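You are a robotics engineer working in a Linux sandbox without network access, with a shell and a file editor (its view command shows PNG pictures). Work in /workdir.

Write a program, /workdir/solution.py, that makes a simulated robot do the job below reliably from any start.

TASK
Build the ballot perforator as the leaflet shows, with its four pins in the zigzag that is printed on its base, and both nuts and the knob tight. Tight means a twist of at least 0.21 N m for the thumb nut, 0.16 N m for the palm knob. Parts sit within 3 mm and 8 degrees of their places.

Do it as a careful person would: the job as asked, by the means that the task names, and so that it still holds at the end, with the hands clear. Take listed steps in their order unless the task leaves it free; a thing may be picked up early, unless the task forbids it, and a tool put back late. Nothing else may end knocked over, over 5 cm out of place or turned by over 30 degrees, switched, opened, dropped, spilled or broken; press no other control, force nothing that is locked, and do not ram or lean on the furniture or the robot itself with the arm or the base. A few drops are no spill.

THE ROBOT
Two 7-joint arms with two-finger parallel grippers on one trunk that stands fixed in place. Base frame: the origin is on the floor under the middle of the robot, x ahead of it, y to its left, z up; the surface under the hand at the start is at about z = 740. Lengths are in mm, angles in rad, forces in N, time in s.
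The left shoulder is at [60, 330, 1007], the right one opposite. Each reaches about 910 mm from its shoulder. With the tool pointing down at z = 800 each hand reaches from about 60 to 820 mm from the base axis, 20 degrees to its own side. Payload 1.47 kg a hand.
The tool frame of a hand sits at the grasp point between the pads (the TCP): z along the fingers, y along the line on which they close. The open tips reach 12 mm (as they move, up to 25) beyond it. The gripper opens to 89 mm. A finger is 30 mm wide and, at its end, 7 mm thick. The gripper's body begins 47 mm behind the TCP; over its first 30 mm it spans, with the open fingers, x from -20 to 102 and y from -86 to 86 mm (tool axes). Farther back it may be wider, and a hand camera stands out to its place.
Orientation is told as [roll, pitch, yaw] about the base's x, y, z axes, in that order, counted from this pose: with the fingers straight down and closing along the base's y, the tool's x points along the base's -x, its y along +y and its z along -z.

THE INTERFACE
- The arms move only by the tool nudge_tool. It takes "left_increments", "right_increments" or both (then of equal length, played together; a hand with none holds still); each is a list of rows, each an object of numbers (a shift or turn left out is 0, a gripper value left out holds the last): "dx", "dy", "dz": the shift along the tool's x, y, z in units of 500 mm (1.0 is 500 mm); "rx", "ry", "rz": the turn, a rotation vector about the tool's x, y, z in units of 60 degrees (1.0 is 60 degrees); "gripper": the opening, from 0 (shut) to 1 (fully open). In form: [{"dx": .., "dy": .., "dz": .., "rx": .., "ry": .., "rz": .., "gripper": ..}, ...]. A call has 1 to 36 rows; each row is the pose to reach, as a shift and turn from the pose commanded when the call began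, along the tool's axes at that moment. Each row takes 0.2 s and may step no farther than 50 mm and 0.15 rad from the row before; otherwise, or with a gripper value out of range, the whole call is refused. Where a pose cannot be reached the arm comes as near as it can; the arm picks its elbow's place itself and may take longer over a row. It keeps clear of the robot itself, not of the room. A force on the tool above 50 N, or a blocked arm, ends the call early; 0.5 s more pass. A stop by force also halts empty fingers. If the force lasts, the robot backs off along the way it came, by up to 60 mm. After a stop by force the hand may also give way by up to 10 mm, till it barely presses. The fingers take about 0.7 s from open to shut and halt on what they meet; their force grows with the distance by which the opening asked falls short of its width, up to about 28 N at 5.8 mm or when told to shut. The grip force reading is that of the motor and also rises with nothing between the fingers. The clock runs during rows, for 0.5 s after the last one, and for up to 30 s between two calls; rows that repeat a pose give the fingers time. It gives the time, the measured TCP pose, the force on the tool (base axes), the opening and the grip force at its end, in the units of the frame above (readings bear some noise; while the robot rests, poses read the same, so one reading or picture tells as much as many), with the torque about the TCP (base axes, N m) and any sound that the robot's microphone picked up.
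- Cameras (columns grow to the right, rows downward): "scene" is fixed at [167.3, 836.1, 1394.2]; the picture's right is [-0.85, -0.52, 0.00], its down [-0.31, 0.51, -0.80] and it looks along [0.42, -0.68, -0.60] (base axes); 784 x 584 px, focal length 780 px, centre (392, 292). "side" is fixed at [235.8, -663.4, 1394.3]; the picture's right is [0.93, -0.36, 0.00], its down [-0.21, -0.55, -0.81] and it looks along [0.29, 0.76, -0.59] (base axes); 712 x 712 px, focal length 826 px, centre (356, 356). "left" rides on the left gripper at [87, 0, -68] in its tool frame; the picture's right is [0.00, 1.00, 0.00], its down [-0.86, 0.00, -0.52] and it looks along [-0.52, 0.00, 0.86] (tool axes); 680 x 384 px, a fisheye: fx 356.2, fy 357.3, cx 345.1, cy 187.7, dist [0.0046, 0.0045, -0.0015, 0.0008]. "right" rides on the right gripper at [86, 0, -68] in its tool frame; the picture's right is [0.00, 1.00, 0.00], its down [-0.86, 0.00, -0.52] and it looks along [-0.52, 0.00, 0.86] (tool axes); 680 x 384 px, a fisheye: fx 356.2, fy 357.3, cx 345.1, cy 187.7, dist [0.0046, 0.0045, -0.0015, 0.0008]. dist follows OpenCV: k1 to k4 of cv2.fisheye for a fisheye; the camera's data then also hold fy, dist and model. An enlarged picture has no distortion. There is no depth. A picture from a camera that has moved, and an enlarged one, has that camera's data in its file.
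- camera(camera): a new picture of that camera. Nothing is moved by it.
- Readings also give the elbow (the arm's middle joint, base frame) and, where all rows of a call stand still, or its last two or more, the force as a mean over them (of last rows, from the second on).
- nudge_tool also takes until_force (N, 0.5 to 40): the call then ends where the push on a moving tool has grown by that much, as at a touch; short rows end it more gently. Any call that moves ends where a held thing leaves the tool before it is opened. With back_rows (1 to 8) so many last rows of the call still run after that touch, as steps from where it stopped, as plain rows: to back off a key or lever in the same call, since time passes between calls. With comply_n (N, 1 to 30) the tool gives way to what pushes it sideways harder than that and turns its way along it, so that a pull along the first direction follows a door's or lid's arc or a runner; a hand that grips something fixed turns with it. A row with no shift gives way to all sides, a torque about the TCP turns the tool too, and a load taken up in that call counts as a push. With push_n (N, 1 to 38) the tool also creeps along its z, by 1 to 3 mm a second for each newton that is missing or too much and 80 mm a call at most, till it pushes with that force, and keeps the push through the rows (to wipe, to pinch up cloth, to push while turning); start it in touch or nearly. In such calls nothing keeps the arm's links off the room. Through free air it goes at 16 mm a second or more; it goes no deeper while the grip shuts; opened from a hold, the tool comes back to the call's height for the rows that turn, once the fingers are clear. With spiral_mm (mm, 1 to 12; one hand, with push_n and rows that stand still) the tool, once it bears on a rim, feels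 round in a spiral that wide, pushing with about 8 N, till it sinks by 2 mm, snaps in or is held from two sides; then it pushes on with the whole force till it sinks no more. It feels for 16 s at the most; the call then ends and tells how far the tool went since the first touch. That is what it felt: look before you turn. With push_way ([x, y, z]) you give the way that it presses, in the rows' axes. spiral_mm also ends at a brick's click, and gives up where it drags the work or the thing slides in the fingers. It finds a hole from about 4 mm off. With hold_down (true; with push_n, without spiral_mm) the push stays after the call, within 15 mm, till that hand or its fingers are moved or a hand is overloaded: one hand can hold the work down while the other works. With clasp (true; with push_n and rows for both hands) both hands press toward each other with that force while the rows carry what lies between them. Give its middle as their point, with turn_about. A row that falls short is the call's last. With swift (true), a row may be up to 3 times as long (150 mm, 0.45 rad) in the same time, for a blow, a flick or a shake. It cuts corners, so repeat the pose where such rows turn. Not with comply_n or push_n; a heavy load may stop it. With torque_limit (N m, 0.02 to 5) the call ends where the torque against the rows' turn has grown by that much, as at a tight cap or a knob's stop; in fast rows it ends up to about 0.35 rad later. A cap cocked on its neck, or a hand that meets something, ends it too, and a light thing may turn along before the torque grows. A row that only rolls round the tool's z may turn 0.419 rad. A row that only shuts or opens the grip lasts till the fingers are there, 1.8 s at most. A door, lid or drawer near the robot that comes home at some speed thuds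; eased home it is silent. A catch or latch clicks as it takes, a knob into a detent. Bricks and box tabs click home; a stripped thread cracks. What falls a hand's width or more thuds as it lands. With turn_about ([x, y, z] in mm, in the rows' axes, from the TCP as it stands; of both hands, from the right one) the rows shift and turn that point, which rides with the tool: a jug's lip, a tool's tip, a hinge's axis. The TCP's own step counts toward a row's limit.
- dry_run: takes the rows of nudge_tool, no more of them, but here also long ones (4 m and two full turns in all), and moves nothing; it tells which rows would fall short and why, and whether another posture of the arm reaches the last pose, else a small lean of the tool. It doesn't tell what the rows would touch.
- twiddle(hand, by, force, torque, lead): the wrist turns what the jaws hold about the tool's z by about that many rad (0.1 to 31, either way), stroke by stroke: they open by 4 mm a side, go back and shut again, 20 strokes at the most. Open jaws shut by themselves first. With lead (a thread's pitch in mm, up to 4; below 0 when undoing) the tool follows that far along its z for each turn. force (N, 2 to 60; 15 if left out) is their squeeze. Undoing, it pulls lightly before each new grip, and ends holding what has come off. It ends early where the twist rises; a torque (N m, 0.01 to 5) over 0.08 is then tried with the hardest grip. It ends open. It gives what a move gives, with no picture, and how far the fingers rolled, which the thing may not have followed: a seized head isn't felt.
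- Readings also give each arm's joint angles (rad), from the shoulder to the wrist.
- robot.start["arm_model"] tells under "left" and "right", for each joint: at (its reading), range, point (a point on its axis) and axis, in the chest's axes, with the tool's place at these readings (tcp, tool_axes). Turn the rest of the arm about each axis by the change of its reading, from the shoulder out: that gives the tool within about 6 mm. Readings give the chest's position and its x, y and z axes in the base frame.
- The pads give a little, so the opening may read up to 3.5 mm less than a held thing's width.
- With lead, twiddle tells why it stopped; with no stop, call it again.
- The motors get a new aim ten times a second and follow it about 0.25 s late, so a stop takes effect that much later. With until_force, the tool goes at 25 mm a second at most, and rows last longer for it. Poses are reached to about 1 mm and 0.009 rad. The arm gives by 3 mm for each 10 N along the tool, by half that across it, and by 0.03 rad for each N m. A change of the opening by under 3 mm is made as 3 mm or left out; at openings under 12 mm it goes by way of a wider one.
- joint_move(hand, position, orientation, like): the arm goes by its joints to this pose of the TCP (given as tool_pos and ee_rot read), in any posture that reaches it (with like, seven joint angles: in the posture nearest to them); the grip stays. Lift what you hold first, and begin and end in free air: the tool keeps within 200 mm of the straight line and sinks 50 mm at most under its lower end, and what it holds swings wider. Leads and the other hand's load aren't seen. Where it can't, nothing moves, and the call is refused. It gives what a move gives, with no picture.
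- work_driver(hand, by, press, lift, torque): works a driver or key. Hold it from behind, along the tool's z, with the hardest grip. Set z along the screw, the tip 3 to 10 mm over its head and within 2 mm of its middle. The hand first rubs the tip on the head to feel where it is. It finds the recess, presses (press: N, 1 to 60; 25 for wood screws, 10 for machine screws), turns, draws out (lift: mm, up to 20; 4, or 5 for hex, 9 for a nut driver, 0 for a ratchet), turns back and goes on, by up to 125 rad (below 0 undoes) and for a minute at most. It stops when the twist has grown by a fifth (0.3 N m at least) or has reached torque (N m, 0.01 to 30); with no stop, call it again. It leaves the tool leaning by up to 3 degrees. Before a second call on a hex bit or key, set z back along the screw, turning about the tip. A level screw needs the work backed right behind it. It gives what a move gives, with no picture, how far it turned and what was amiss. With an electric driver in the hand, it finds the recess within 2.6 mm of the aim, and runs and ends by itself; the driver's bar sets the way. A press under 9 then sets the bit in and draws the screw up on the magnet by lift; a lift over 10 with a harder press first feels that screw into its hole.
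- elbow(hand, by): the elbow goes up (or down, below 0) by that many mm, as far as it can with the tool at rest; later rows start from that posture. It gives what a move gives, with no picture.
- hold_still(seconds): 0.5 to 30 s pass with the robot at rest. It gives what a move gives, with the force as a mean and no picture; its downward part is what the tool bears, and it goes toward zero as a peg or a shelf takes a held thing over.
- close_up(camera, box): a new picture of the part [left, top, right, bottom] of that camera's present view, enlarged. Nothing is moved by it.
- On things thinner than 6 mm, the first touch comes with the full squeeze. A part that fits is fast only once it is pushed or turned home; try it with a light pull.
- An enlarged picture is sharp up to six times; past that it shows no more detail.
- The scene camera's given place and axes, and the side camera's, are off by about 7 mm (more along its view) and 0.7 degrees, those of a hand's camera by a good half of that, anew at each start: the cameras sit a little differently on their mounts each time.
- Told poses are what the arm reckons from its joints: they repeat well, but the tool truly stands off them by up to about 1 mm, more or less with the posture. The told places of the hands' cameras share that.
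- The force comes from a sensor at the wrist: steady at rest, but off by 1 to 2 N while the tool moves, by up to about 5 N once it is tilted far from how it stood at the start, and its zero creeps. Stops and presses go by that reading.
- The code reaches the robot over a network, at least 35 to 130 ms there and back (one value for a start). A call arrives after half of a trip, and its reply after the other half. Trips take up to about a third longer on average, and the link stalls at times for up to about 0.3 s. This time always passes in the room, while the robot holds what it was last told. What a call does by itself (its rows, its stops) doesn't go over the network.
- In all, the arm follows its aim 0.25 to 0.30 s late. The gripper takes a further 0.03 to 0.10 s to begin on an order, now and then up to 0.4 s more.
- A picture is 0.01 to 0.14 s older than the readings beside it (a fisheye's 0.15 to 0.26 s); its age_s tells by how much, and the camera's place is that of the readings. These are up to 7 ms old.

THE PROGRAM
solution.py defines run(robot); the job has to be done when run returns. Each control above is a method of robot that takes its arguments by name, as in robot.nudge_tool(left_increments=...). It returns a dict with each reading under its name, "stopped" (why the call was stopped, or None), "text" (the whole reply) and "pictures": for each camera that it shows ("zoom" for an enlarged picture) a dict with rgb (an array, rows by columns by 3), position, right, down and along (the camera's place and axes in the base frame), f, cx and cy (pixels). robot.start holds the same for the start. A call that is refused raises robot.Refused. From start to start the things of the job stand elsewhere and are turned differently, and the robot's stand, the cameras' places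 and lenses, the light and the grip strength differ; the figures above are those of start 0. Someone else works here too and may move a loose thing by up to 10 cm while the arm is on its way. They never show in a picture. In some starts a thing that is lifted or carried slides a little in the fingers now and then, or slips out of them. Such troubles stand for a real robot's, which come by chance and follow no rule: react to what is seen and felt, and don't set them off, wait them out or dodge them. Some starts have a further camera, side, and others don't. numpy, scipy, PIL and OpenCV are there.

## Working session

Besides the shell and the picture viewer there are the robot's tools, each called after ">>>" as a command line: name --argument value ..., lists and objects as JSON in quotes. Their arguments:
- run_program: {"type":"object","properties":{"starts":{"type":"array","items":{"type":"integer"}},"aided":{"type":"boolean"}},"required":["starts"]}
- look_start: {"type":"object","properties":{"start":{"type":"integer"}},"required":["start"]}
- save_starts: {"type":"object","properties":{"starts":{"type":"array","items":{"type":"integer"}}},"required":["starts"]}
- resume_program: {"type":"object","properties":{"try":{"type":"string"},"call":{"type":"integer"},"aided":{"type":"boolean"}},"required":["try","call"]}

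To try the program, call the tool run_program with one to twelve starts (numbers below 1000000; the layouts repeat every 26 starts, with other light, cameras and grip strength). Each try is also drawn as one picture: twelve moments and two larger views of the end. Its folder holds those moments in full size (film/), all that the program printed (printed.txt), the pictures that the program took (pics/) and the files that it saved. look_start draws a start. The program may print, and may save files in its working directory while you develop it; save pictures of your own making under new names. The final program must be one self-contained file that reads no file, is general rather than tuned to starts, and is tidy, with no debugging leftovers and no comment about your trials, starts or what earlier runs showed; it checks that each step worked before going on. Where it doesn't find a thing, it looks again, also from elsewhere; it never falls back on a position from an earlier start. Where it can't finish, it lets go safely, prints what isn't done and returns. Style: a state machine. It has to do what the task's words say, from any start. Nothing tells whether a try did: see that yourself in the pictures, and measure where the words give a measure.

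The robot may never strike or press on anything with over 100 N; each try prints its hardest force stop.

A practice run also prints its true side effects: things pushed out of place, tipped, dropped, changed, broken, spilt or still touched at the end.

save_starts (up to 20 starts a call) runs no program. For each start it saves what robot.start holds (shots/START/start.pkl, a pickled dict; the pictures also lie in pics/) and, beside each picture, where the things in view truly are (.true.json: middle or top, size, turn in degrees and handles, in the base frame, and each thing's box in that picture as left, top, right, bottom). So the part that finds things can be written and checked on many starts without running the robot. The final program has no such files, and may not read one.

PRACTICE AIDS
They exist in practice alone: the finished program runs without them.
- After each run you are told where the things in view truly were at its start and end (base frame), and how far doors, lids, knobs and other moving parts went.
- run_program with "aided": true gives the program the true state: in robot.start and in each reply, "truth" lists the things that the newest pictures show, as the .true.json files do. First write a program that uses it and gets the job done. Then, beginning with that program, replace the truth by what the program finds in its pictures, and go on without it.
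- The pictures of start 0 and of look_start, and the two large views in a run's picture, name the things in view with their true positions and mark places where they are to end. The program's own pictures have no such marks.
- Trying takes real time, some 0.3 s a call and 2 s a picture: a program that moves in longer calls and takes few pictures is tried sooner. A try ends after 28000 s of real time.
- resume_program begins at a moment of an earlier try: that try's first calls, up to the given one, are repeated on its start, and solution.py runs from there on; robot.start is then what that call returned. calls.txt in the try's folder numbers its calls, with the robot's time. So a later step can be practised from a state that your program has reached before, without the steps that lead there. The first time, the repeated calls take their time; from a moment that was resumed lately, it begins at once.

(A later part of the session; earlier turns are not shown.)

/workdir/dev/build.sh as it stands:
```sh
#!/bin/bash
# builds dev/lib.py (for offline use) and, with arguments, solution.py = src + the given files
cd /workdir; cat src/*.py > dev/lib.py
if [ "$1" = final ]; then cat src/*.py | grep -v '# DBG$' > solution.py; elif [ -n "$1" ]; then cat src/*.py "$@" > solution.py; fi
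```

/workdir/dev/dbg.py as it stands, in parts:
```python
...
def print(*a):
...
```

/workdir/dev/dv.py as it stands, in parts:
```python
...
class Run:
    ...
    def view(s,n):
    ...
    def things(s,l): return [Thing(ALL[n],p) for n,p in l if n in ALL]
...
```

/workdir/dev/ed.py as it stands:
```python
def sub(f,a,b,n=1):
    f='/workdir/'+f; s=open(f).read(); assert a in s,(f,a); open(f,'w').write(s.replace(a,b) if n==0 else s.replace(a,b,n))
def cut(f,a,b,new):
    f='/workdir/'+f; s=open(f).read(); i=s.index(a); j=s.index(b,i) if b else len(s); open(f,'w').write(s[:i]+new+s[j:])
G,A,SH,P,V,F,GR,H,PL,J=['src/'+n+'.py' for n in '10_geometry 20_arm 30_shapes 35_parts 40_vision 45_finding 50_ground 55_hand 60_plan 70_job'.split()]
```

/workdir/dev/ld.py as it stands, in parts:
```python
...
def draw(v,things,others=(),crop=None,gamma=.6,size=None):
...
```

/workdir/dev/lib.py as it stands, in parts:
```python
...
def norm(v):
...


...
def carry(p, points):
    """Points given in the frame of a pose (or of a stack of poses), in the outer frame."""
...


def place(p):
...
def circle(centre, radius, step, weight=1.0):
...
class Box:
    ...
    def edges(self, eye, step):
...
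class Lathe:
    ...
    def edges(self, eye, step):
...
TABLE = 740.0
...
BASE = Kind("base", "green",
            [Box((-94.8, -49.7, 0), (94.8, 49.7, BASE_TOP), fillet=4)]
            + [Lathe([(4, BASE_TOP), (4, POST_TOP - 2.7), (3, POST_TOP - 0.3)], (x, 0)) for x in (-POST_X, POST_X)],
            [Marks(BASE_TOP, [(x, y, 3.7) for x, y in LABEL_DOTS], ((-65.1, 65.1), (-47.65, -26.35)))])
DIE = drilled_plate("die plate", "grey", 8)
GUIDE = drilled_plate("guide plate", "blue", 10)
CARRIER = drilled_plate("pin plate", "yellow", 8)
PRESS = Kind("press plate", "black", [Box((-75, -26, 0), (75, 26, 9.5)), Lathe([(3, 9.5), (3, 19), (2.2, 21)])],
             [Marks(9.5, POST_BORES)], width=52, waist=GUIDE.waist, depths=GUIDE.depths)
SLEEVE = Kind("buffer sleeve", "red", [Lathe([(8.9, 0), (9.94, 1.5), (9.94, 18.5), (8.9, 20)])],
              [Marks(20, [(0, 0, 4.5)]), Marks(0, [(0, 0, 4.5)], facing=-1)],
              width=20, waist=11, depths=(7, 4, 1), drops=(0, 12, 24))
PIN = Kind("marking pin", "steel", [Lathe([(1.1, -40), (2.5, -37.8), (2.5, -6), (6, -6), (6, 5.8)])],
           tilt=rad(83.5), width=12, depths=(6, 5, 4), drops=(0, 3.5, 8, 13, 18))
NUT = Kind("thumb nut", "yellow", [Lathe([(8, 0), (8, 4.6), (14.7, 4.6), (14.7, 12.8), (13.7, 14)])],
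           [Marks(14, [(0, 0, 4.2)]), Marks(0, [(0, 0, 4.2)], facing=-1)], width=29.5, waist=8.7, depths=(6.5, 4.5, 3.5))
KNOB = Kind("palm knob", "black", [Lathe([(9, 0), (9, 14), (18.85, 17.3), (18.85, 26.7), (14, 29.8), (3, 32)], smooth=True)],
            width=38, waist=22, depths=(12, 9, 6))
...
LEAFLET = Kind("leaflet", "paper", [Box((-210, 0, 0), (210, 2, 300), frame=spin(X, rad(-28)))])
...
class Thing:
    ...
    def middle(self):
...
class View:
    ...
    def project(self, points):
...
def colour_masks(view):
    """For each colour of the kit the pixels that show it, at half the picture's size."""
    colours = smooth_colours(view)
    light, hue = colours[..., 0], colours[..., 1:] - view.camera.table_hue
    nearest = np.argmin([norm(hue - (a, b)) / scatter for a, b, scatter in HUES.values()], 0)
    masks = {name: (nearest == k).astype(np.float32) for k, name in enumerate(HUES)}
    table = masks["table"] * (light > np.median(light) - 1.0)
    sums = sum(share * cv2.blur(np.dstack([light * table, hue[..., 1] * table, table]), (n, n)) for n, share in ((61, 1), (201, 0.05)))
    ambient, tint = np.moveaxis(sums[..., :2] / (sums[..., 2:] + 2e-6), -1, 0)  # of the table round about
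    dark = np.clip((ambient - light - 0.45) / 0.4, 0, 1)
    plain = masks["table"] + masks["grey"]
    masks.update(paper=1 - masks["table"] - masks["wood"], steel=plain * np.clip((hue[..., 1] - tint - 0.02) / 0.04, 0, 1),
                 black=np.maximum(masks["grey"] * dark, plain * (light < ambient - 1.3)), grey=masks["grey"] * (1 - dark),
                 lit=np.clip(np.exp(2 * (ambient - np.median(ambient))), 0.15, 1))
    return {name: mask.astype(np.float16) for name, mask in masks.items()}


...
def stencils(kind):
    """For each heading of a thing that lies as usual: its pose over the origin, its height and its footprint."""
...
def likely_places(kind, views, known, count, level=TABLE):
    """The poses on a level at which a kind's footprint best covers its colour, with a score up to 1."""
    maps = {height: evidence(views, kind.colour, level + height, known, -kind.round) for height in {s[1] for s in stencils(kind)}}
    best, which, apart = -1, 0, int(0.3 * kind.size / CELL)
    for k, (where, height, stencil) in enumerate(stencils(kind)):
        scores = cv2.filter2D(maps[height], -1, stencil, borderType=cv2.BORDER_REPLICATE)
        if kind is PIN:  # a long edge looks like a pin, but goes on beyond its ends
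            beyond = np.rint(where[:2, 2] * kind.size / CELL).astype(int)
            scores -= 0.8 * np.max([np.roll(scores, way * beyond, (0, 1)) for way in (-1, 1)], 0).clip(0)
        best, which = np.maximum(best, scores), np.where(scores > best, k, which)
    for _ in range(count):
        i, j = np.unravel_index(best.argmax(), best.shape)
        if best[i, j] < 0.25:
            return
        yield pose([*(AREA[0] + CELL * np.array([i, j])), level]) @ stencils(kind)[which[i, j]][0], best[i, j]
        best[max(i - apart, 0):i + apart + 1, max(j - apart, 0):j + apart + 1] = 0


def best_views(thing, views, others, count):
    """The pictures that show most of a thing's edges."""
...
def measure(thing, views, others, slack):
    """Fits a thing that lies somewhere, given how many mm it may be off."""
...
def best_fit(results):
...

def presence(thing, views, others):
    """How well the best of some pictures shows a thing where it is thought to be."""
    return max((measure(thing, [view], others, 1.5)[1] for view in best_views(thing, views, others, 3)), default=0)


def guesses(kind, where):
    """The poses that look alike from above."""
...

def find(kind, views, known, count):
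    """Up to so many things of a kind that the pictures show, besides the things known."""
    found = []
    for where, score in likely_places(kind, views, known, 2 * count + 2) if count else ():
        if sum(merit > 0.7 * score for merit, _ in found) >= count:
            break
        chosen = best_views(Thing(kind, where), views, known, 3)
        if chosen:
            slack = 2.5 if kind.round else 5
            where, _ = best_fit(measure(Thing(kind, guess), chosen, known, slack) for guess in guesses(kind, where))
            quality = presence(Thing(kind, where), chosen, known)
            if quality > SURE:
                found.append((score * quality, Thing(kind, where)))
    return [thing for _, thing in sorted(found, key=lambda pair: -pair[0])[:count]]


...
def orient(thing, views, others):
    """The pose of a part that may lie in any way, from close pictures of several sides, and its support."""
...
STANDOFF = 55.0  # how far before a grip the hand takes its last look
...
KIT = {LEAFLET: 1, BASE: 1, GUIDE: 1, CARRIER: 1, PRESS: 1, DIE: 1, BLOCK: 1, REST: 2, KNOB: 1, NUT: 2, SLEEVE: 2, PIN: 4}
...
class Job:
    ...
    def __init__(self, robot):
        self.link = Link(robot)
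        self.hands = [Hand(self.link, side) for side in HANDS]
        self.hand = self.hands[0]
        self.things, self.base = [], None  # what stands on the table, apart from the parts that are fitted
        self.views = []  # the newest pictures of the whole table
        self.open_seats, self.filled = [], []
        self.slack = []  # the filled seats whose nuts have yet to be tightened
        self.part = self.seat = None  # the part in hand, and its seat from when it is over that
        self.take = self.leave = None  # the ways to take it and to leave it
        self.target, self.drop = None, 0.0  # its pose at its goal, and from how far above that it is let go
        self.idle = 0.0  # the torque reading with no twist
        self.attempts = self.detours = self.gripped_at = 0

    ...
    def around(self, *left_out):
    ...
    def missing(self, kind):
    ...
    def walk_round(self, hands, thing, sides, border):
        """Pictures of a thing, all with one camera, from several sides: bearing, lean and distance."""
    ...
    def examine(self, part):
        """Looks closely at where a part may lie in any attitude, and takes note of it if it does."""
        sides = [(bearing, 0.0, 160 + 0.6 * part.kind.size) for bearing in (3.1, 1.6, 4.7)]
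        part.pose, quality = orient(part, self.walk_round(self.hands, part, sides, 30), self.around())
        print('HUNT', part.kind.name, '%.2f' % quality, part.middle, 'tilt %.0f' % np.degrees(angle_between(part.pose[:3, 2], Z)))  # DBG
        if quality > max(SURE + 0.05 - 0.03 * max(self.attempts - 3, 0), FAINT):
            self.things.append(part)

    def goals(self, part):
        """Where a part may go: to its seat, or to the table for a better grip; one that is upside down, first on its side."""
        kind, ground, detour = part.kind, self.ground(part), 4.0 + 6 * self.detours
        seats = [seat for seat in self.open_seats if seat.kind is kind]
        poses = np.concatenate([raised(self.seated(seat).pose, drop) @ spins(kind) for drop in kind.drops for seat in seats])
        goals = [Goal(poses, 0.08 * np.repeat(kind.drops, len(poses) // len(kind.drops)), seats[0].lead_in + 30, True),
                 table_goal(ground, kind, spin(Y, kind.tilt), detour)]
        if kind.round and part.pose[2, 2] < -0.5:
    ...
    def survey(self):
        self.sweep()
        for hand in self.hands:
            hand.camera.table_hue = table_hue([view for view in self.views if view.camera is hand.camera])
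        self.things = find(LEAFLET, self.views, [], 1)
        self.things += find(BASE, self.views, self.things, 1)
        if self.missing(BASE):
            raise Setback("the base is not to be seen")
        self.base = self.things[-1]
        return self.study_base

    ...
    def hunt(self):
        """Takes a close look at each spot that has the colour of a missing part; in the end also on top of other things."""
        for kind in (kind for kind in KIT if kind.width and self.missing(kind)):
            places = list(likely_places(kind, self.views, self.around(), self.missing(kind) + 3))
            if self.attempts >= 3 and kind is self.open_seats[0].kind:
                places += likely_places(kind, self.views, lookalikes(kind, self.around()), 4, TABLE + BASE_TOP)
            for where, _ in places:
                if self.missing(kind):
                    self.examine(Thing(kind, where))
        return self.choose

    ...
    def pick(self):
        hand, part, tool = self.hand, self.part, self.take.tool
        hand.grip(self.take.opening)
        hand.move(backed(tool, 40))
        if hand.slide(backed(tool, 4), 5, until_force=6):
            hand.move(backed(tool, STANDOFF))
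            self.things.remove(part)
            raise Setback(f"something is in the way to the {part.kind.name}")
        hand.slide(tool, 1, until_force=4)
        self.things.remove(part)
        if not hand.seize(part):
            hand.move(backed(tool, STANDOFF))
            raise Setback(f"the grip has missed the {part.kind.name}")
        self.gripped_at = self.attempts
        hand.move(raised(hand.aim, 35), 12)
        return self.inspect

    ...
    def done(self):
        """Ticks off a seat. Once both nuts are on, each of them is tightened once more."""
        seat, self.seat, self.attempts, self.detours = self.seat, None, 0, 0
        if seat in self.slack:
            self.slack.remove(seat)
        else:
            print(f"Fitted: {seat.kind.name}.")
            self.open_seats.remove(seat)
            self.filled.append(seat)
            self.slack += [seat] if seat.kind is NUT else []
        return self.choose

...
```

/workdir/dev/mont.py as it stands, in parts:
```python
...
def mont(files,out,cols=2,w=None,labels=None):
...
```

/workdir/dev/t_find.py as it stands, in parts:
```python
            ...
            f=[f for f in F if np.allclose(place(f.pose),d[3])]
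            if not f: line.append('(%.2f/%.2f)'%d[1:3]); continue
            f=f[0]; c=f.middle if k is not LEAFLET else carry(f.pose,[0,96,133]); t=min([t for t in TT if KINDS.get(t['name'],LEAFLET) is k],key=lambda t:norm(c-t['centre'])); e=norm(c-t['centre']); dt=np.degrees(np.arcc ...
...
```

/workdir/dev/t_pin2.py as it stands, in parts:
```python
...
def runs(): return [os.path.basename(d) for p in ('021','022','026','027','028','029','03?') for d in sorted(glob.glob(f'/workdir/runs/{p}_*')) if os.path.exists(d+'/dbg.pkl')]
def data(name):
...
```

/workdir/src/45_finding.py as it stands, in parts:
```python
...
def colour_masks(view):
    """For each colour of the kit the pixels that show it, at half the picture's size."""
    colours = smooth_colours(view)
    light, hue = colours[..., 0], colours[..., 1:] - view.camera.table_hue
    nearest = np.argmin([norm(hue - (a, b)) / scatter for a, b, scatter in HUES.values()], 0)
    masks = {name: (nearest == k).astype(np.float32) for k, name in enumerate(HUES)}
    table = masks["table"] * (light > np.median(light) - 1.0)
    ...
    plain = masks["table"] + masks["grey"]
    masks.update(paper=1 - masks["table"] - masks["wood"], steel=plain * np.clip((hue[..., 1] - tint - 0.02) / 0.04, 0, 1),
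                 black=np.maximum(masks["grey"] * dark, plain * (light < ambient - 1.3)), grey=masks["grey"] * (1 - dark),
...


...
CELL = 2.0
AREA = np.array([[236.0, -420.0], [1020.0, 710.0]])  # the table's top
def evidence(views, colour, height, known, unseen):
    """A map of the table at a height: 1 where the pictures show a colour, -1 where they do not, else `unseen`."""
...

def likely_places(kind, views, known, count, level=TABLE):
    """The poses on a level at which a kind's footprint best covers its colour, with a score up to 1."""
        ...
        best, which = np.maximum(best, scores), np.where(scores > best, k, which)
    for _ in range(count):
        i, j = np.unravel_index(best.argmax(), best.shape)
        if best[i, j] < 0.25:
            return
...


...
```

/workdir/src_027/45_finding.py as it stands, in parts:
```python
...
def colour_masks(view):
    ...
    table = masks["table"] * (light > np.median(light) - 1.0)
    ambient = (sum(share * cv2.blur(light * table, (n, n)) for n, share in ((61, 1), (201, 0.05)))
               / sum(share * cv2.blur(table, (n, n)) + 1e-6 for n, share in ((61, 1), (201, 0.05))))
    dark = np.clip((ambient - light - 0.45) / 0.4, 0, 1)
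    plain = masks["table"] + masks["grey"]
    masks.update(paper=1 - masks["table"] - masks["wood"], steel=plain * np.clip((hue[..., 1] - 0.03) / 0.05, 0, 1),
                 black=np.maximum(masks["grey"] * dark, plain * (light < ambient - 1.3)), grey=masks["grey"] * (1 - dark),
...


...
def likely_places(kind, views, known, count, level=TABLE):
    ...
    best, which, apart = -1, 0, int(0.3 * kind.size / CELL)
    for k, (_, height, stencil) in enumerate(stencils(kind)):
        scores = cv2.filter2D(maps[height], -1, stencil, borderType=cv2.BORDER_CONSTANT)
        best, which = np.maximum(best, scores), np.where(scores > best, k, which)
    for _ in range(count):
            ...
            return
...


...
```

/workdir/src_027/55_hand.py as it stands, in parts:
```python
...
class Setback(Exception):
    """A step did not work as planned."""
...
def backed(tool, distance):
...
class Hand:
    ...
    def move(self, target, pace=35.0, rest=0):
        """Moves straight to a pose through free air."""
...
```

View /workdir/v/a.png

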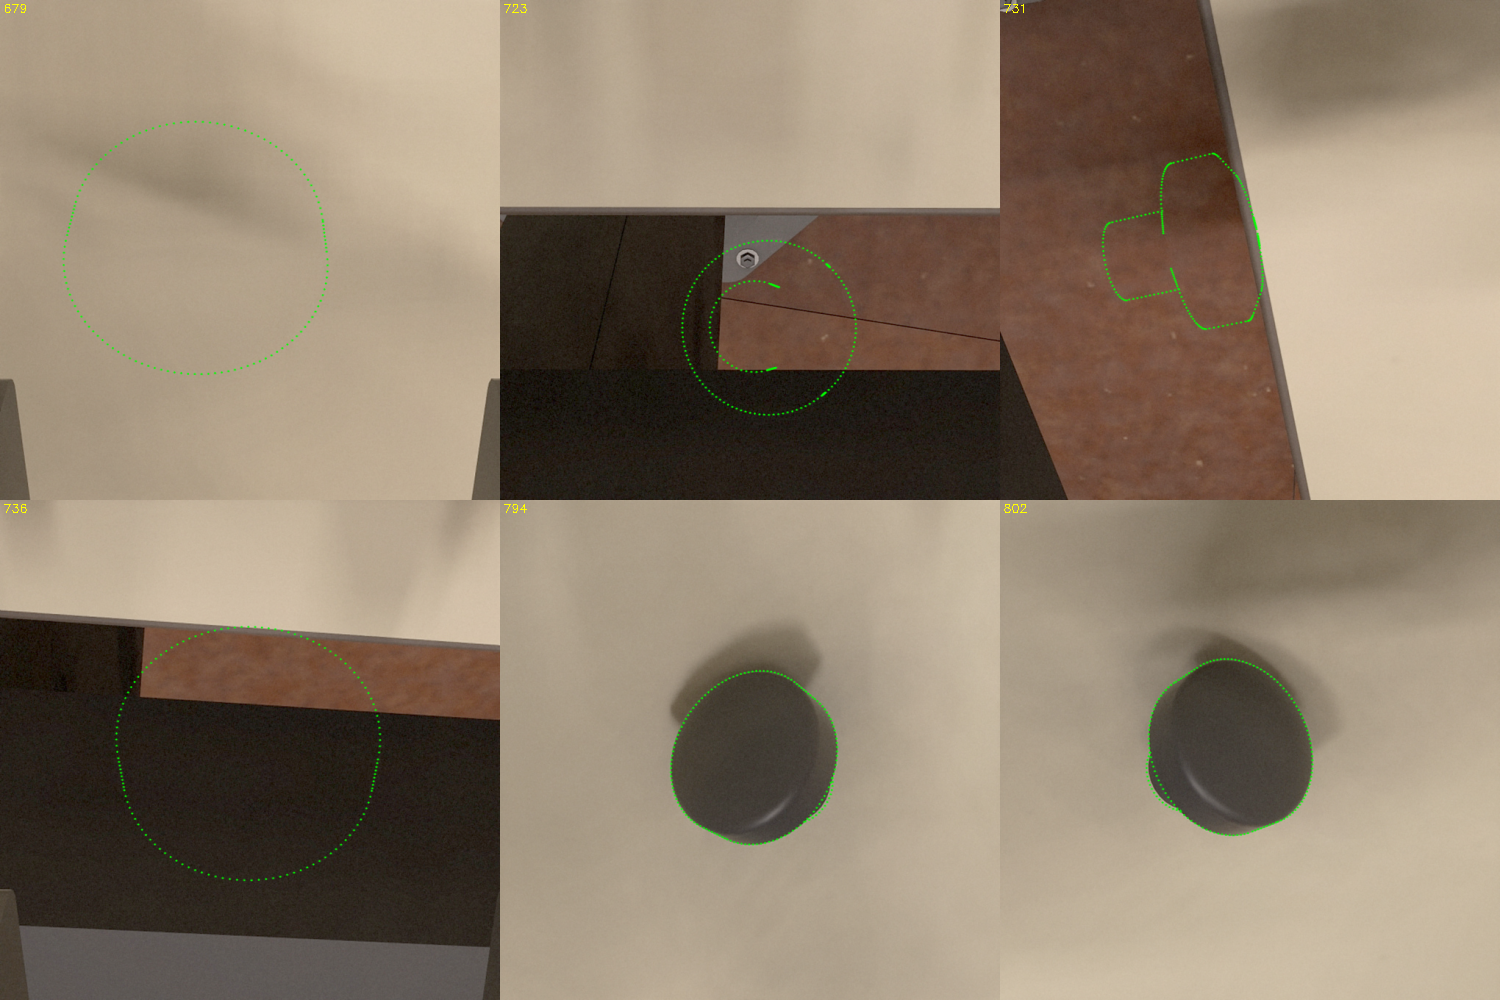

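```bash
cd /workdir/dev; cp ../src_027/45_finding.py ../src/; cat > e1.py <<'E'
from ed import *
sub(F,'''    ambient = (sum(share * cv2.blur(light * table, (n, n)) for n, share in ((61, 1), (201, 0.05)))
               / sum(share * cv2.blur(table, (n, n)) + 1e-6 for n, share in ((61, 1), (201, 0.05))))
''','''    layers = np.dstack([light * table, hue[..., 1] * table, table])
    sums = cv2.blur(layers, (61, 61)) + 0.05 * cv2.blur(layers, (201, 201))
    ambient, tint = np.moveaxis(sums[..., :2] / (sums[..., 2:] + 2e-6), -1, 0)  # of the table round about
''')
sub(F,'np.clip((hue[..., 1] - 0.03) / 0.05, 0, 1)','np.clip((hue[..., 1] - tint - 0.02) / 0.04, 0, 1)')
sub(F,'''def likely_places(kind,''','''def misleading(views, known):
    """A map of where other things often have a part's colour: along the leaflet and beyond the table's edges."""
    table = evidence(views, "table", TABLE, known)
    doubt = (table.mean(1, keepdims=True) < -0.2) | (table.mean(0, keepdims=True) < -0.2)
    doubt = doubt.astype(np.uint8)
    for leaflet in (thing for thing in known if thing.kind is LEAFLET):
        cells = (carry(leaflet.pose, LEAFLET.hull)[:, :2] - AREA[0]) / CELL
        cv2.fillConvexPoly(doubt, cv2.convexHull(cells[:, ::-1].astype(np.int32)), 1)
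    return cv2.dilate(doubt, np.ones((17, 17), np.uint8))


def likely_places(kind,''')
sub(F,'''    for _ in range(count):
        i, j = np.unravel_index''','''    best = best * (1 - 0.55 * misleading(views, known))
    for _ in range(count):
        i, j = np.unravel_index''')
E
python e1.py; ./build.sh; cat > t_all.py <<'E'
from t_pin2 import *
for name in runs():
    r,V,T=data(name); first=r.things(r.d['first']); out=[]
    for K in (PIN,KNOB,NUT,SLEEVE,DIE,GUIDE,CARRIER,PRESS):
        known=[t for t in first if t.kind is not K]; P=np.array(T[K.name]); tr=[0]*len(P); fa=[]
        for w,s in likely_places(K,V,known,10):
            d=norm(P-Thing(K,w).middle)
            if d.min()<0.6*K.size: tr[d.argmin()]=max(tr[d.argmin()],s)
            else: fa.append((s,*Thing(K,w).middle[:2]))
        out.append('%.2f/%.2f'%(min(tr),fa[0][0] if fa else 0)+('@%d,%d'%fa[0][1:] if fa and fa[0][0]>min(tr)-0.2 else ''))
    print(name[1:].replace('_start',' '),*out)
E
python t_all.py
```

```text
21 17 0.63/0.36 0.69/0.27 0.77/0.41 0.76/0.37 0.88/0.38 0.62/0.38 0.75/0.38 0.84/0.38
21 20 0.57/0.41@982,-92 0.68/0.25 0.73/0.43 0.75/0.37 0.56/0.41@728,118 0.64/0.41 0.77/0.41 0.74/0.41
21 21 0.66/0.35 0.67/0.27 0.77/0.42 0.73/0.36 0.40/0.38@990,-58 0.92/0.36 0.77/0.36 0.53/0.36@728,118
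21 22 0.46/0.40@994,-84 0.71/0.00 0.70/0.42 0.79/0.37 0.57/0.37@728,118 0.93/0.37 0.91/0.37 0.54/0.37@728,118
22 0 0.60/0.37 0.65/0.26 0.74/0.43 0.74/0.36 0.74/0.36 0.85/0.36 0.94/0.36 0.72/0.36
22 1 0.58/0.45@982,-70 0.57/0.26 0.33/0.43@728,510 0.79/0.36 0.94/0.37 0.77/0.37 0.83/0.37 0.88/0.37
22 10 0.56/0.40@698,284 0.65/0.30 0.73/0.42 0.74/0.37 0.63/0.39 0.91/0.39 0.74/0.39 0.86/0.39
22 2 0.65/0.38 0.64/0.27 0.77/0.42 0.76/0.32 0.76/0.35 0.65/0.35 0.69/0.35 0.55/0.35
22 3 0.66/0.47@962,-2 0.64/0.27 0.85/0.42 0.73/0.36 0.89/0.39 0.66/0.39 0.82/0.39 0.45/0.39@728,160
22 7 0.62/0.42@980,-66 0.66/0.26 0.78/0.42 0.74/0.36 0.92/0.41 0.58/0.41@728,118 0.92/0.41 0.44/0.41@728,118
26 12 0.54/0.41@990,-58 0.67/0.28 0.56/0.42@728,294 0.78/0.36 0.71/0.34 0.76/0.34 0.61/0.34 0.67/0.34
26 13 0.59/0.41@796,56 0.65/0.00 0.75/0.41 0.78/0.37 0.83/0.37 0.73/0.37 0.90/0.37 0.73/0.37
26 14 0.61/0.45@982,-72 0.65/0.00 0.79/0.41 0.72/0.36 0.93/0.41 0.68/0.41 0.93/0.41 0.42/0.41@728,162
26 17 0.63/0.37 0.71/0.27 0.79/0.42 0.74/0.37 0.88/0.38 0.61/0.38 0.76/0.38 0.84/0.38
26 4 0.68/0.37 0.64/0.00 0.83/0.43 0.73/0.38 0.41/0.38@728,260 0.91/0.38 0.91/0.38 0.70/0.38
26 5 0.62/0.63@402,-408 0.67/0.00 0.75/0.43 0.81/0.35 0.64/0.40 0.73/0.40 0.79/0.40 0.76/0.40
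26 8 0.64/0.36 0.69/0.42 0.86/0.44 0.80/0.36 0.79/0.37 0.69/0.37 0.95/0.37 0.73/0.37
26 9 0.62/0.33 0.63/0.28 0.80/0.41 0.80/0.35 0.88/0.40 0.67/0.40 0.80/0.40 0.80/0.40
27 15 0.50/0.49@966,-76 0.62/0.27 0.75/0.44 0.72/0.36 0.70/0.38 0.61/0.38 0.80/0.38 0.93/0.38
27 16 0.63/0.51@990,-94 0.70/0.27 0.74/0.41 0.74/0.36 0.84/0.37 0.93/0.37 0.76/0.37 0.76/0.37
27 17 0.63/0.37 0.71/0.27 0.76/0.41 0.75/0.36 0.88/0.37 0.61/0.37 0.76/0.37 0.84/0.37
27 18 0.57/0.35 0.64/0.00 0.77/0.42 0.74/0.36 0.38/0.37@728,162 0.79/0.37 0.79/0.37 0.94/0.37
27 19 0.62/0.48@984,-96 0.56/0.42@812,-272 0.72/0.43 0.76/0.37 0.85/0.40 0.90/0.37 0.74/0.37 0.53/0.37@728,118
27 23 0.60/0.50@998,-74 0.62/0.27 0.74/0.42 0.80/0.35 0.93/0.39 0.74/0.36 0.88/0.36 0.71/0.36
27 24 0.60/0.34 0.69/0.27 0.78/0.41 0.73/0.36 0.49/0.36@780,220 0.90/0.36 0.90/0.36 0.53/0.36@780,220
27 25 0.57/0.35 0.61/0.00 0.58/0.43@596,92 0.79/0.36 0.46/0.37@728,118 0.81/0.37 0.56/0.37@728,118 0.51/0.37@728,118
```

```bash
cd /workdir/dev; cat > e1.py <<'E'
from ed import *
sub(F,'''    doubt = (table.mean(1, keepdims=True) < -0.2) | (table.mean(0, keepdims=True) < -0.2)
    doubt = doubt.astype(np.uint8)
''','''    doubt = np.uint8(np.minimum(table.mean(0), table.mean(1, keepdims=True)) < -0.2)
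''')
sub(F,'carry(leaflet.pose, LEAFLET.hull)[:, :2]','carry(leaflet.pose, LEAFLET.hull * (1.03, 1.5, 1))[:, :2]')
sub(F,'''    best = best * (1 - 0.55 * misleading(views, known))
''','''    coloured = cv2.boxFilter(maps[height].clip(0), -1, stencil.shape, normalize=False) / np.sum(stencil > 0)
    best = best * np.minimum(coloured / 0.2, 1) * (1 - 0.55 * misleading(views, known))
''')
E
python e1.py; ./build.sh; python t_all.py; cat t_find.py | head -30
```

```text
21 17 0.63/0.36 0.69/0.00 0.77/0.00 0.76/0.00 0.88/0.00 0.62/0.00 0.75/0.00 0.84/0.00
21 20 0.57/0.35 0.68/0.00 0.73/0.00 0.75/0.00 0.56/0.00 0.64/0.25 0.77/0.00 0.74/0.00
21 21 0.66/0.35 0.67/0.00 0.77/0.00 0.73/0.00 0.40/0.00 0.92/0.00 0.77/0.00 0.53/0.00
21 22 0.46/0.31@376,22 0.71/0.00 0.70/0.00 0.79/0.00 0.57/0.00 0.93/0.27 0.91/0.00 0.54/0.00
22 0 0.60/0.32 0.65/0.00 0.74/0.00 0.74/0.00 0.74/0.00 0.85/0.00 0.94/0.00 0.72/0.00
22 1 0.58/0.36 0.57/0.00 0.00/0.00 0.79/0.00 0.94/0.00 0.77/0.00 0.83/0.00 0.88/0.00
22 10 0.56/0.40@698,284 0.65/0.30 0.73/0.00 0.74/0.25 0.63/0.00 0.91/0.00 0.74/0.00 0.86/0.00
22 2 0.65/0.38 0.64/0.27 0.77/0.00 0.76/0.00 0.76/0.00 0.65/0.00 0.69/0.00 0.55/0.00
22 3 0.66/0.00 0.64/0.00 0.85/0.00 0.73/0.00 0.89/0.00 0.66/0.00 0.82/0.00 0.45/0.00
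22 7 0.62/0.39 0.66/0.00 0.78/0.00 0.74/0.00 0.92/0.00 0.58/0.00 0.92/0.29 0.44/0.00
26 12 0.54/0.00 0.67/0.00 0.56/0.00 0.78/0.00 0.71/0.00 0.76/0.00 0.61/0.00 0.67/0.00
26 13 0.59/0.41@796,56 0.65/0.00 0.75/0.00 0.78/0.00 0.83/0.00 0.73/0.00 0.90/0.00 0.73/0.00
26 14 0.61/0.00 0.65/0.00 0.79/0.00 0.72/0.00 0.93/0.00 0.68/0.00 0.93/0.00 0.42/0.00
26 17 0.63/0.37 0.71/0.00 0.79/0.00 0.74/0.00 0.88/0.00 0.61/0.00 0.76/0.00 0.84/0.00
26 4 0.68/0.35 0.64/0.00 0.83/0.00 0.73/0.00 0.41/0.00 0.91/0.00 0.91/0.00 0.70/0.00
26 5 0.62/0.63@402,-408 0.67/0.00 0.75/0.00 0.81/0.00 0.64/0.00 0.73/0.25 0.79/0.00 0.76/0.00
26 8 0.64/0.36 0.69/0.00 0.86/0.00 0.80/0.00 0.79/0.00 0.69/0.00 0.95/0.00 0.73/0.00
26 9 0.62/0.33 0.63/0.00 0.80/0.00 0.80/0.00 0.88/0.00 0.67/0.00 0.80/0.00 0.80/0.00
27 15 0.50/0.37@722,376 0.62/0.00 0.75/0.00 0.72/0.00 0.70/0.25 0.61/0.00 0.80/0.00 0.93/0.00
27 16 0.63/0.35 0.70/0.00 0.74/0.00 0.74/0.00 0.84/0.00 0.93/0.00 0.76/0.00 0.76/0.00
27 17 0.63/0.37 0.71/0.00 0.76/0.00 0.75/0.00 0.88/0.00 0.61/0.00 0.76/0.00 0.84/0.00
27 18 0.57/0.35 0.64/0.00 0.77/0.00 0.74/0.00 0.38/0.00 0.79/0.29 0.79/0.00 0.94/0.00
27 19 0.62/0.34 0.56/0.00 0.72/0.00 0.76/0.00 0.85/0.00 0.90/0.00 0.74/0.00 0.53/0.00
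27 23 0.60/0.37 0.62/0.00 0.74/0.00 0.80/0.00 0.93/0.00 0.74/0.00 0.88/0.00 0.71/0.00
27 24 0.60/0.34 0.69/0.27 0.78/0.00 0.73/0.00 0.49/0.00 0.90/0.00 0.90/0.27 0.53/0.00
27 25 0.57/0.35 0.61/0.00 0.58/0.00 0.79/0.00 0.46/0.37@306,-364 0.81/0.00 0.56/0.00 0.51/0.00
from ld import *; import time
for s in map(int,sys.argv[1:]):
    V=calviews(s,'survey'); TT=pickle.load(open(f'/workdir/runs/007_start{s}/truth.pkl','rb')); t0=time.time()
    for h in HANDS:
        vs=[v for v in V if v.hand==h]; vs[0].camera.table_hue=table_hue(vs)
    known=[]; line=[]
    for k,n in ((LEAFLET,1),(BASE,1),(GUIDE,1),(CARRIER,1),(PRESS,1),(DIE,1),(BLOCK,1),(REST,2),(KNOB,1),(NUT,2),(SLEEVE,2),(PIN,4)):
        DEBUG.clear(); F=find(k,V,known,n); known+=F; line.append(k.name[:5]+':')
        for d in DEBUG:
            f=[f for f in F if np.allclose(place(f.pose),d[3])]
            if not f: line.append('(%.2f/%.2f)'%d[1:3]); continue
            f=f[0]; c=f.middle if k is not LEAFLET else carry(f.pose,[0,96,133]); t=min([t for t in TT if KINDS.get(t['name'],LEAFLET) is k],key=lambda t:norm(c-t['centre'])); e=norm(c-t['centre']); dt=np.degrees(np.arccos(min(1,f.pose[2,2])))-t['tilt']
            line.append('%.2f/%.2f'%d[1:3]+(' !%.0fmm,%.0fd'%(e,dt) if e>3.5 or abs(dt)>3 else ''))
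        if len(F)<n: line.append('MISSING')
    print(s,'%.0fs'%(time.time()-t0),*line,flush=True); pickle.dump([(t.kind.name,t.pose) for t in known],open(f'things{s}.pkl','wb'))
```

```bash
cd /workdir/dev; cat > t_18.py <<'E'
from t_pin2 import *
L=[]
r,V,T=data('022_start1'); print(T['thumb nut'],[(n,place(p).round()) for n,p in r.d['first'] if n in('thumb nut','marking pin','leaflet')])
for name,P in (('022_start1',T['thumb nut'][0]),('022_start1',T['thumb nut'][1]),('026_start5',(402,-408,745)),('027_start25',(306,-364,745))):
    r,V,T=data(name); P=np.array(P,float); v=min(V,key=lambda v:norm(v.project(P)-(340,250))); im=draw(v,r.things(r.d['first'])); s=im.shape[0]/680; cv2.circle(im,tuple((v.project(P)*s).astype(int).tolist()),int(40*s),(0,0,255),2); L.append(im)
mont(L,'/workdir/v/a.png',4,380,['']*20)
E
python t_18.py
```

```text
[[776.0, -39.0, 747.0], [668.0, -286.0, 747.0]] [('leaflet', array([826., 149., 741.])), ('thumb nut', array([776., -40., 741.])), ('thumb nut', array([ 669., -286.,  740.])), ('marking pin', array([800., 227., 746.])), ('marking pin', array([566., 245., 746.])), ('marking pin', array([781., 390., 747.])), ('marking pin', array([ 854., -104.,  747.]))]
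```

View /workdir/v/a.png

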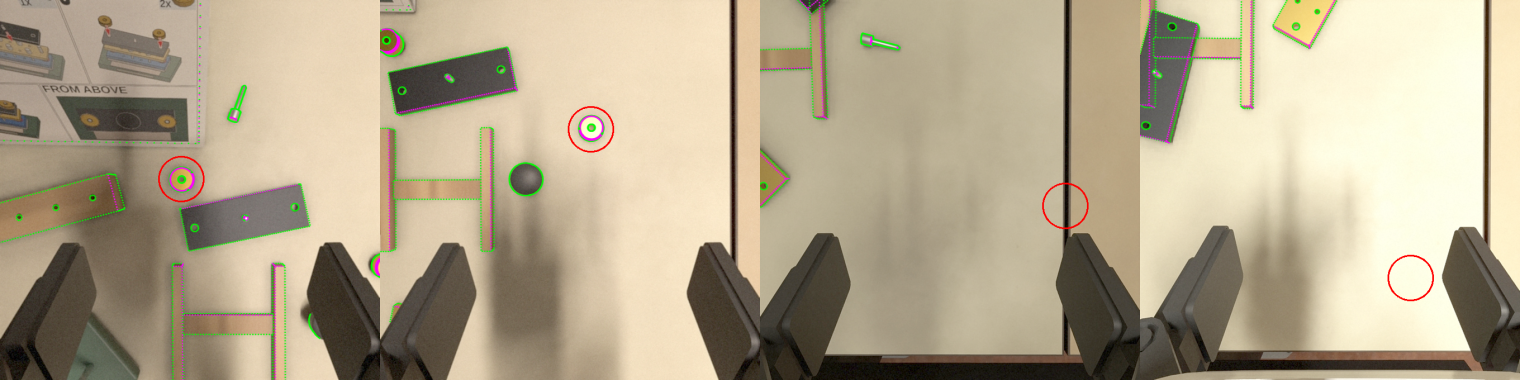

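```bash
cd /workdir/dev; cat > e1.py <<'E'
from ed import *
sub(F,'''    plain = masks["table"] + masks["grey"]
''','''    plain = masks["table"] + masks["grey"]
    glare = view.rgb[::2, ::2, 1] > 248
''')
sub(F,'lit=np.clip(np.exp(2 * (ambient - np.median(ambient))), 0.15, 1))','lit=np.clip(np.exp(2 * (ambient - np.median(ambient))) * ~glare, 0.15, 1))')
sub(F,'''    for k, (_, height, stencil) in enumerate(stencils(kind)):
        scores = cv2.filter2D(maps[height], -1, stencil, borderType=cv2.BORDER_CONSTANT)
''','''    for k, (where, height, stencil) in enumerate(stencils(kind)):
        scores = cv2.filter2D(maps[height], -1, stencil, borderType=cv2.BORDER_CONSTANT)
        if kind is PIN:  # a long edge looks like a pin, but goes on beyond its ends
            beyond = np.rint(where[:2, 2] * kind.size / CELL).astype(int)
            scores -= 0.6 * np.max([np.roll(scores, way * beyond, (0, 1)) for way in (-1, 1)], 0).clip(0.2) - 0.12
''')
sub(F,'if best[i, j] < 0.25:','if best[i, j] < 0.18:')
sub(J,'''        self.open_seats, self.filled = [], []
''','''        self.blanks = []  # the places at which the part in turn was sought in vain
        self.open_seats, self.filled = [], []
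''')
sub(J,'''        part.pose, quality = orient(part, self.walk_round(self.hands, part, sides, 30), self.around())
''','''        spot = part.middle
        part.pose, quality = orient(part, self.walk_round(self.hands, part, sides, 30), self.around())
''')
sub(J,'''            self.things.append(part)

    def goals''','''            self.things.append(part)
        else:
            self.blanks.append(spot)

    def promise(self, part, score):
        """What a likely place is worth, which is less each time that nothing was there."""
        return score * 0.6 ** sum(norm(part.middle - blank) < 30 for blank in self.blanks)

    def goals''')
sub(J,'''            places = list(likely_places(kind, self.views, self.around(), self.missing(kind) + 3))
''','''            places = sorted(likely_places(kind, self.views, self.around(), 16),
                            key=lambda pair: -self.promise(Thing(kind, pair[0]), pair[1]))[:self.missing(kind) + 3]
''')
sub(J,'''            hand.move(backed(tool, STANDOFF))
            raise Setback(f"the grip has missed the {part.kind.name}")''','''            self.blanks.append(part.middle)
            hand.move(backed(tool, STANDOFF))
            raise Setback(f"the grip has missed the {part.kind.name}")''')
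sub(J,'seat, self.seat, self.attempts, self.detours = self.seat, None, 0, 0','seat, self.seat, self.attempts, self.detours, self.blanks = self.seat, None, 0, 0, []')
E
python e1.py; ./build.sh; python t_all.py; grep -n "def look" -A22 ../src/55_hand.py
```

```text
21 17 0.63/0.36 0.69/0.00 0.77/0.00 0.76/0.22 0.88/0.20 0.62/0.00 0.75/0.24 0.84/0.00
21 20 0.57/0.35 0.68/0.00 0.73/0.00 0.75/0.00 0.56/0.21 0.64/0.25 0.77/0.25 0.74/0.21
21 21 0.66/0.35 0.67/0.00 0.77/0.00 0.73/0.00 0.40/0.22@946,-66 0.92/0.22 0.77/0.23 0.53/0.00
21 22 0.46/0.31@376,22 0.71/0.00 0.70/0.00 0.79/0.00 0.56/0.20 0.93/0.27 0.91/0.23 0.54/0.00
22 0 0.60/0.32 0.65/0.00 0.74/0.00 0.74/0.00 0.74/0.00 0.85/0.24 0.94/0.23 0.72/0.24
22 1 0.58/0.36 0.57/0.00 0.51/0.00 0.79/0.00 0.94/0.24 0.77/0.22 0.84/0.00 0.88/0.19
22 10 0.56/0.40@698,284 0.65/0.30 0.73/0.00 0.74/0.25 0.63/0.00 0.91/0.20 0.74/0.23 0.86/0.25
22 2 0.65/0.38 0.64/0.27 0.77/0.00 0.76/0.00 0.76/0.21 0.65/0.00 0.69/0.19 0.55/0.00
22 3 0.66/0.00 0.64/0.00 0.85/0.00 0.73/0.00 0.89/0.23 0.66/0.00 0.82/0.20 0.45/0.22
22 7 0.62/0.38 0.66/0.00 0.78/0.00 0.74/0.00 0.92/0.18 0.58/0.00 0.92/0.29 0.44/0.18
26 12 0.54/0.00 0.67/0.00 0.68/0.00 0.78/0.00 0.71/0.20 0.76/0.23 0.61/0.00 0.67/0.24
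26 13 0.59/0.41@796,56 0.65/0.00 0.75/0.00 0.78/0.00 0.83/0.20 0.73/0.20 0.90/0.22 0.73/0.24
26 14 0.61/0.00 0.65/0.00 0.79/0.00 0.72/0.00 0.93/0.22 0.68/0.00 0.93/0.00 0.42/0.19
26 17 0.63/0.37 0.71/0.00 0.79/0.00 0.74/0.21 0.88/0.20 0.61/0.00 0.76/0.24 0.84/0.00
26 4 0.68/0.33 0.64/0.00 0.83/0.00 0.73/0.00 0.41/0.00 0.91/0.00 0.91/0.23 0.70/0.19
26 5 0.62/0.52@404,-408 0.67/0.00 0.75/0.00 0.81/0.00 0.64/0.22 0.73/0.25 0.79/0.25 0.76/0.21
26 8 0.64/0.36 0.69/0.00 0.86/0.22 0.80/0.21 0.79/0.00 0.69/0.22 0.95/0.20 0.73/0.18
26 9 0.62/0.33 0.63/0.00 0.80/0.00 0.80/0.00 0.88/0.00 0.67/0.22 0.80/0.24 0.80/0.23
27 15 0.50/0.37@722,376 0.62/0.00 0.75/0.00 0.72/0.00 0.70/0.25 0.61/0.00 0.80/0.23 0.93/0.22
27 16 0.63/0.35 0.70/0.00 0.74/0.00 0.74/0.00 0.84/0.21 0.93/0.24 0.76/0.00 0.76/0.19
27 17 0.63/0.37 0.71/0.00 0.76/0.00 0.75/0.22 0.88/0.20 0.61/0.00 0.76/0.24 0.84/0.00
27 18 0.57/0.35 0.64/0.00 0.77/0.00 0.74/0.00 0.38/0.25@680,466 0.79/0.29 0.79/0.24 0.94/0.21
27 19 0.62/0.33 0.56/0.00 0.72/0.00 0.76/0.00 0.85/0.24 0.90/0.23 0.74/0.25 0.53/0.00
27 23 0.60/0.37 0.62/0.00 0.74/0.00 0.80/0.22 0.93/0.23 0.74/0.22 0.88/0.22 0.71/0.20
27 24 0.60/0.34 0.69/0.27 0.78/0.00 0.73/0.20 0.49/0.00 0.90/0.00 0.90/0.27 0.53/0.00
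27 25 0.56/0.32 0.61/0.00 0.71/0.00 0.79/0.00 0.46/0.33@306,-364 0.81/0.00 0.76/0.23 0.51/0.23
242:    def look(self, thing=None, border=8.0):
243-        """An enlarged picture of a thing with a border of so many mm, or of the middle of the camera's view."""
244-        box = [148, 0, 532, 384]
245-        if thing:
246-            local = carry(inv(self.pose @ self.camera.mount) @ thing.pose, thing.kind.hull)
247-            pixels = ((self.lens["cx"], self.lens["cy"])
248-                      + self.lens["f"] * angle_between(local, Z)[:, None] * unit(local[:, :2])).clip(0, (680, 384))
249-            half = np.clip(np.ptp(pixels, axis=0).max() / 2 + border * self.lens["f"] / norm(local).min(), 48, 192)
250-            middle = ((pixels.min(0) + pixels.max(0)) / 2).clip(half, (680 - half, 384 - half))
251-            box = np.rint([*(middle - half), *(middle + half)]).astype(int).tolist()
252-        time.sleep(0.5)  # a picture is older than its readings, so the arm has to be at rest for a while
253-        picture = self.link.call("close_up", camera=self.side, box=box)["pictures"]["zoom"]
254-        opening = self.span if self.load else self.opening
255-        return View(picture, self.camera, camera_pose(picture) @ inv(self.camera.told), opening)
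256-
257-    def facing(self, point, bearing, lean, distance):
258-        """Tool poses from which the camera has a point in the middle of its view."""
259-        rotation = turn(Z, bearing) @ turn(Y, lean) @ DOWN
260-        return pose(point - rotation @ carry(self.camera.mount, distance * Z), rotation)
261-
262-
```

```bash
cd /workdir/dev; cat > e1.py <<'E'
from ed import *
sub(F,'glare = view.rgb[::2, ::2, 1] > 248','glare = cv2.resize(view.rgb[..., 1], light.shape[::-1]) > 248')
E
python e1.py; ./build.sh; cat > t_find2.py <<'E'
from t_pin2 import *
for name in runs()[int(sys.argv[1])::int(sys.argv[2])]:
    r,V,T=data(name); T['base']=T['perforator base']; M={h:c.mount for h,c in r.cams.items()}; t0=time.process_time()
    for c in r.cams.values(): c.mount=c.told
    known=find(LEAFLET,V,[],1); known+=find(BASE,V,known,1); out=[]
    if len(known)<2 or norm(known[1].middle-T['base'][0])>12: out.append('BASE?')
    for h,c in r.cams.items(): c.mount=M[h]
    known[1]=next(t for t in r.things(r.d['first']) if t.kind is BASE)
    for K in list(KIT)[2:]:
        Fo=find(K,V,known,KIT[K]); known+=Fo
        if len(Fo)<KIT[K]: out.append('missing '+K.name)
        if K.name in T: out+=['false %s %s'%(K.name,f.middle.round()) for f in Fo if norm(np.array(T[K.name])-f.middle).min()>6]
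    print(name,'%.0fs'%(time.process_time()-t0),*out,flush=True)
E
nproc; (python t_find2.py 0 2 & python t_find2.py 1 2; wait) | sort | tr '\n' ';'
```

```text
2
021_start17 44s;021_start20 47s;021_start22 37s;022_start1 37s;022_start2 37s;022_start7 37s;026_start13 37s;026_start17 36s;026_start5 39s;026_start9 37s;027_start16 36s;027_start18 37s;027_start23 37s;027_start25 38s;Traceback (most recent call last):
  File "/workdir/dev/t_find2.py", line 8, in <module>
    known[1]=next(t for t in r.things(r.d['first']) if t.kind is BASE)
    ~~~~~^^^
IndexError: list assignment index out of range
```

```bash
cd /workdir/dev; cat > t_b.py <<'E'
from t_pin2 import *
for name in runs():
    r,V,T=data(name); B=np.array(T['perforator base'][0])
    for c in r.cams.values(): c.mount=c.told
    known=find(LEAFLET,V,[],1); out=[len(known)]
    for where,s in likely_places(BASE,V,known,2):
        ch=best_views(Thing(BASE,where),V,known,3); w,q=best_fit(measure(Thing(BASE,g),ch,known,5) for g in guesses(BASE,where))
        out.append('s%.2f q%.2f p%.2f d%.0f'%(s,q,presence(Thing(BASE,w),ch,known),norm(Thing(BASE,w).middle-B)))
    print(name,*out,flush=True)
E
python t_b.py; grep -c . ../runs/021_start21/log.txt; grep -E "survey|Setback" ../runs/021_start21/log.txt | head -4
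```

```text
021_start17 1 s0.63 q0.74 p0.74 d7 s0.35 q0.23 p0.25 d60
021_start20 1 s0.72 q0.65 p0.79 d3 s0.35 q0.19 p0.22 d62
021_start21 1 s0.63 q0.35 p0.45 d8 s0.32 q0.23 p0.25 d72
021_start22 1 s0.69 q0.59 p0.74 d4 s0.36 q0.22 p0.27 d63
022_start0 1 s0.64 q0.74 p0.76 d3 s0.34 q0.22 p0.25 d69
022_start1 1 s0.61 q0.63 p0.79 d6 s0.28 q0.21 p0.23 d78
022_start10 1 s0.65 q0.64 p0.75 d2 s0.35 q0.19 p0.22 d72
022_start2 1 s0.65 q0.63 p0.75 d10 s0.34 q0.21 p0.23 d65
022_start3 1 s0.71 q0.67 p0.71 d7 s0.34 q0.20 p0.23 d63
022_start7 1 s0.66 q0.46 p0.63 d3 s0.33 q0.15 p0.20 d64
026_start12 1 s0.70 q0.77 p0.81 d3 s0.34 q0.22 p0.27 d64
026_start13 1 s0.64 q0.70 p0.76 d8 s0.28 q0.27 p0.30 d69
026_start14 1 s0.62 q0.62 p0.81 d2 s0.31 q0.21 p0.35 d60
026_start17 1 s0.63 q0.71 p0.74 d7 s0.34 q0.23 p0.26 d65
026_start4 1 s0.66 q0.65 p0.76 d1 s0.34 q0.20 p0.23 d66
026_start5 1 s0.78 q0.47 p0.67 d2 s0.36 q0.25 p0.29 d75
026_start8 1 s0.65 q0.52 p0.59 d5 s0.34 q0.19 p0.22 d73
026_start9 1 s0.75 q0.49 p0.70 d2 s0.30 q0.20 p0.28 d83
027_start15 1 s0.65 q0.44 p0.68 d4 s0.34 q0.23 p0.27 d66
027_start16 1 s0.64 q0.46 p0.66 d1 s0.34 q0.16 p0.22 d67
027_start17 1 s0.64 q0.71 p0.74 d7 s0.35 q0.23 p0.25 d59
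027_start18 1 s0.75 q0.48 p0.68 d3 s0.35 q0.17 p0.22 d73
027_start19 1 s0.66 q0.63 p0.73 d2 s0.34 q0.21 p0.23 d71
027_start23 1 s0.67 q0.74 p0.81 d5 s0.36 q0.23 p0.26 d74
027_start24 1 s0.61 q0.69 p0.77 d3 s0.35 q0.23 p0.26 d75
027_start25 1 s0.63 q0.48 p0.63 d3 s0.33 q0.21 p0.22 d74
1247
#0 survey
#86 Setback: the guide plate is not where it was.
#171 Setback: the buffer sleeve is not in the fingers.
#172 Setback: the left arm was stopped on its way.
```

```bash
cd /workdir/dev; cat > e1.py <<'E'
from ed import *
sub(F,'def presence(thing, views, others):','def presence(thing, views, others, slack=1.5):')
sub(F,'measure(thing, [view], others, 1.5)[1]','measure(thing, [view], others, slack)[1]')
sub(F,'''def find(kind, views, known, count):
    """Up to so many things of a kind that the pictures show, besides the things known."""''','''def find(kind, views, known, count, discord=1.5):
    """Up to so many things of a kind, besides the things known, in pictures that may disagree by `discord` mm."""''')
sub(F,'presence(Thing(kind, where), chosen, known)','presence(Thing(kind, where), chosen, known, discord)')
sub(J,'find(LEAFLET, self.views, [], 1)','find(LEAFLET, self.views, [], 1, discord=4)')
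sub(J,'find(BASE, self.views, self.things, 1)','find(BASE, self.views, self.things, 1, discord=4)')
E
python e1.py; ./build.sh; sed -i 's/find(LEAFLET,V,\[\],1); known+=find(BASE,V,known,1)/find(LEAFLET,V,[],1,4); known+=find(BASE,V,known,1,4)/' t_find2.py; sed -i 's/ch,known),norm/ch,known,4),norm/; s/for name in runs():/for name in runs()[2::7]:/' t_b.py; python t_b.py & python t_find2.py 0 2 | tr '\n' ';'; wait
```

```text
021_start21 1 s0.63 q0.35 p0.57 d8 s0.32 q0.23 p0.26 d72
022_start7 1 s0.66 q0.46 p0.63 d3 s0.33 q0.15 p0.23 d64
026_start8 1 s0.65 q0.52 p0.59 d5 s0.34 q0.19 p0.31 d73
027_start23 1 s0.67 q0.74 p0.81 d5 s0.36 q0.23 p0.27 d74
021_start17 45s;021_start21 38s;022_start0 39s;022_start10 40s;022_start3 38s;026_start12 38s;026_start14 38s;026_start4 39s;026_start8 37s;027_start15 38s;027_start17 38s;027_start19 38s;027_start24 38s;
```

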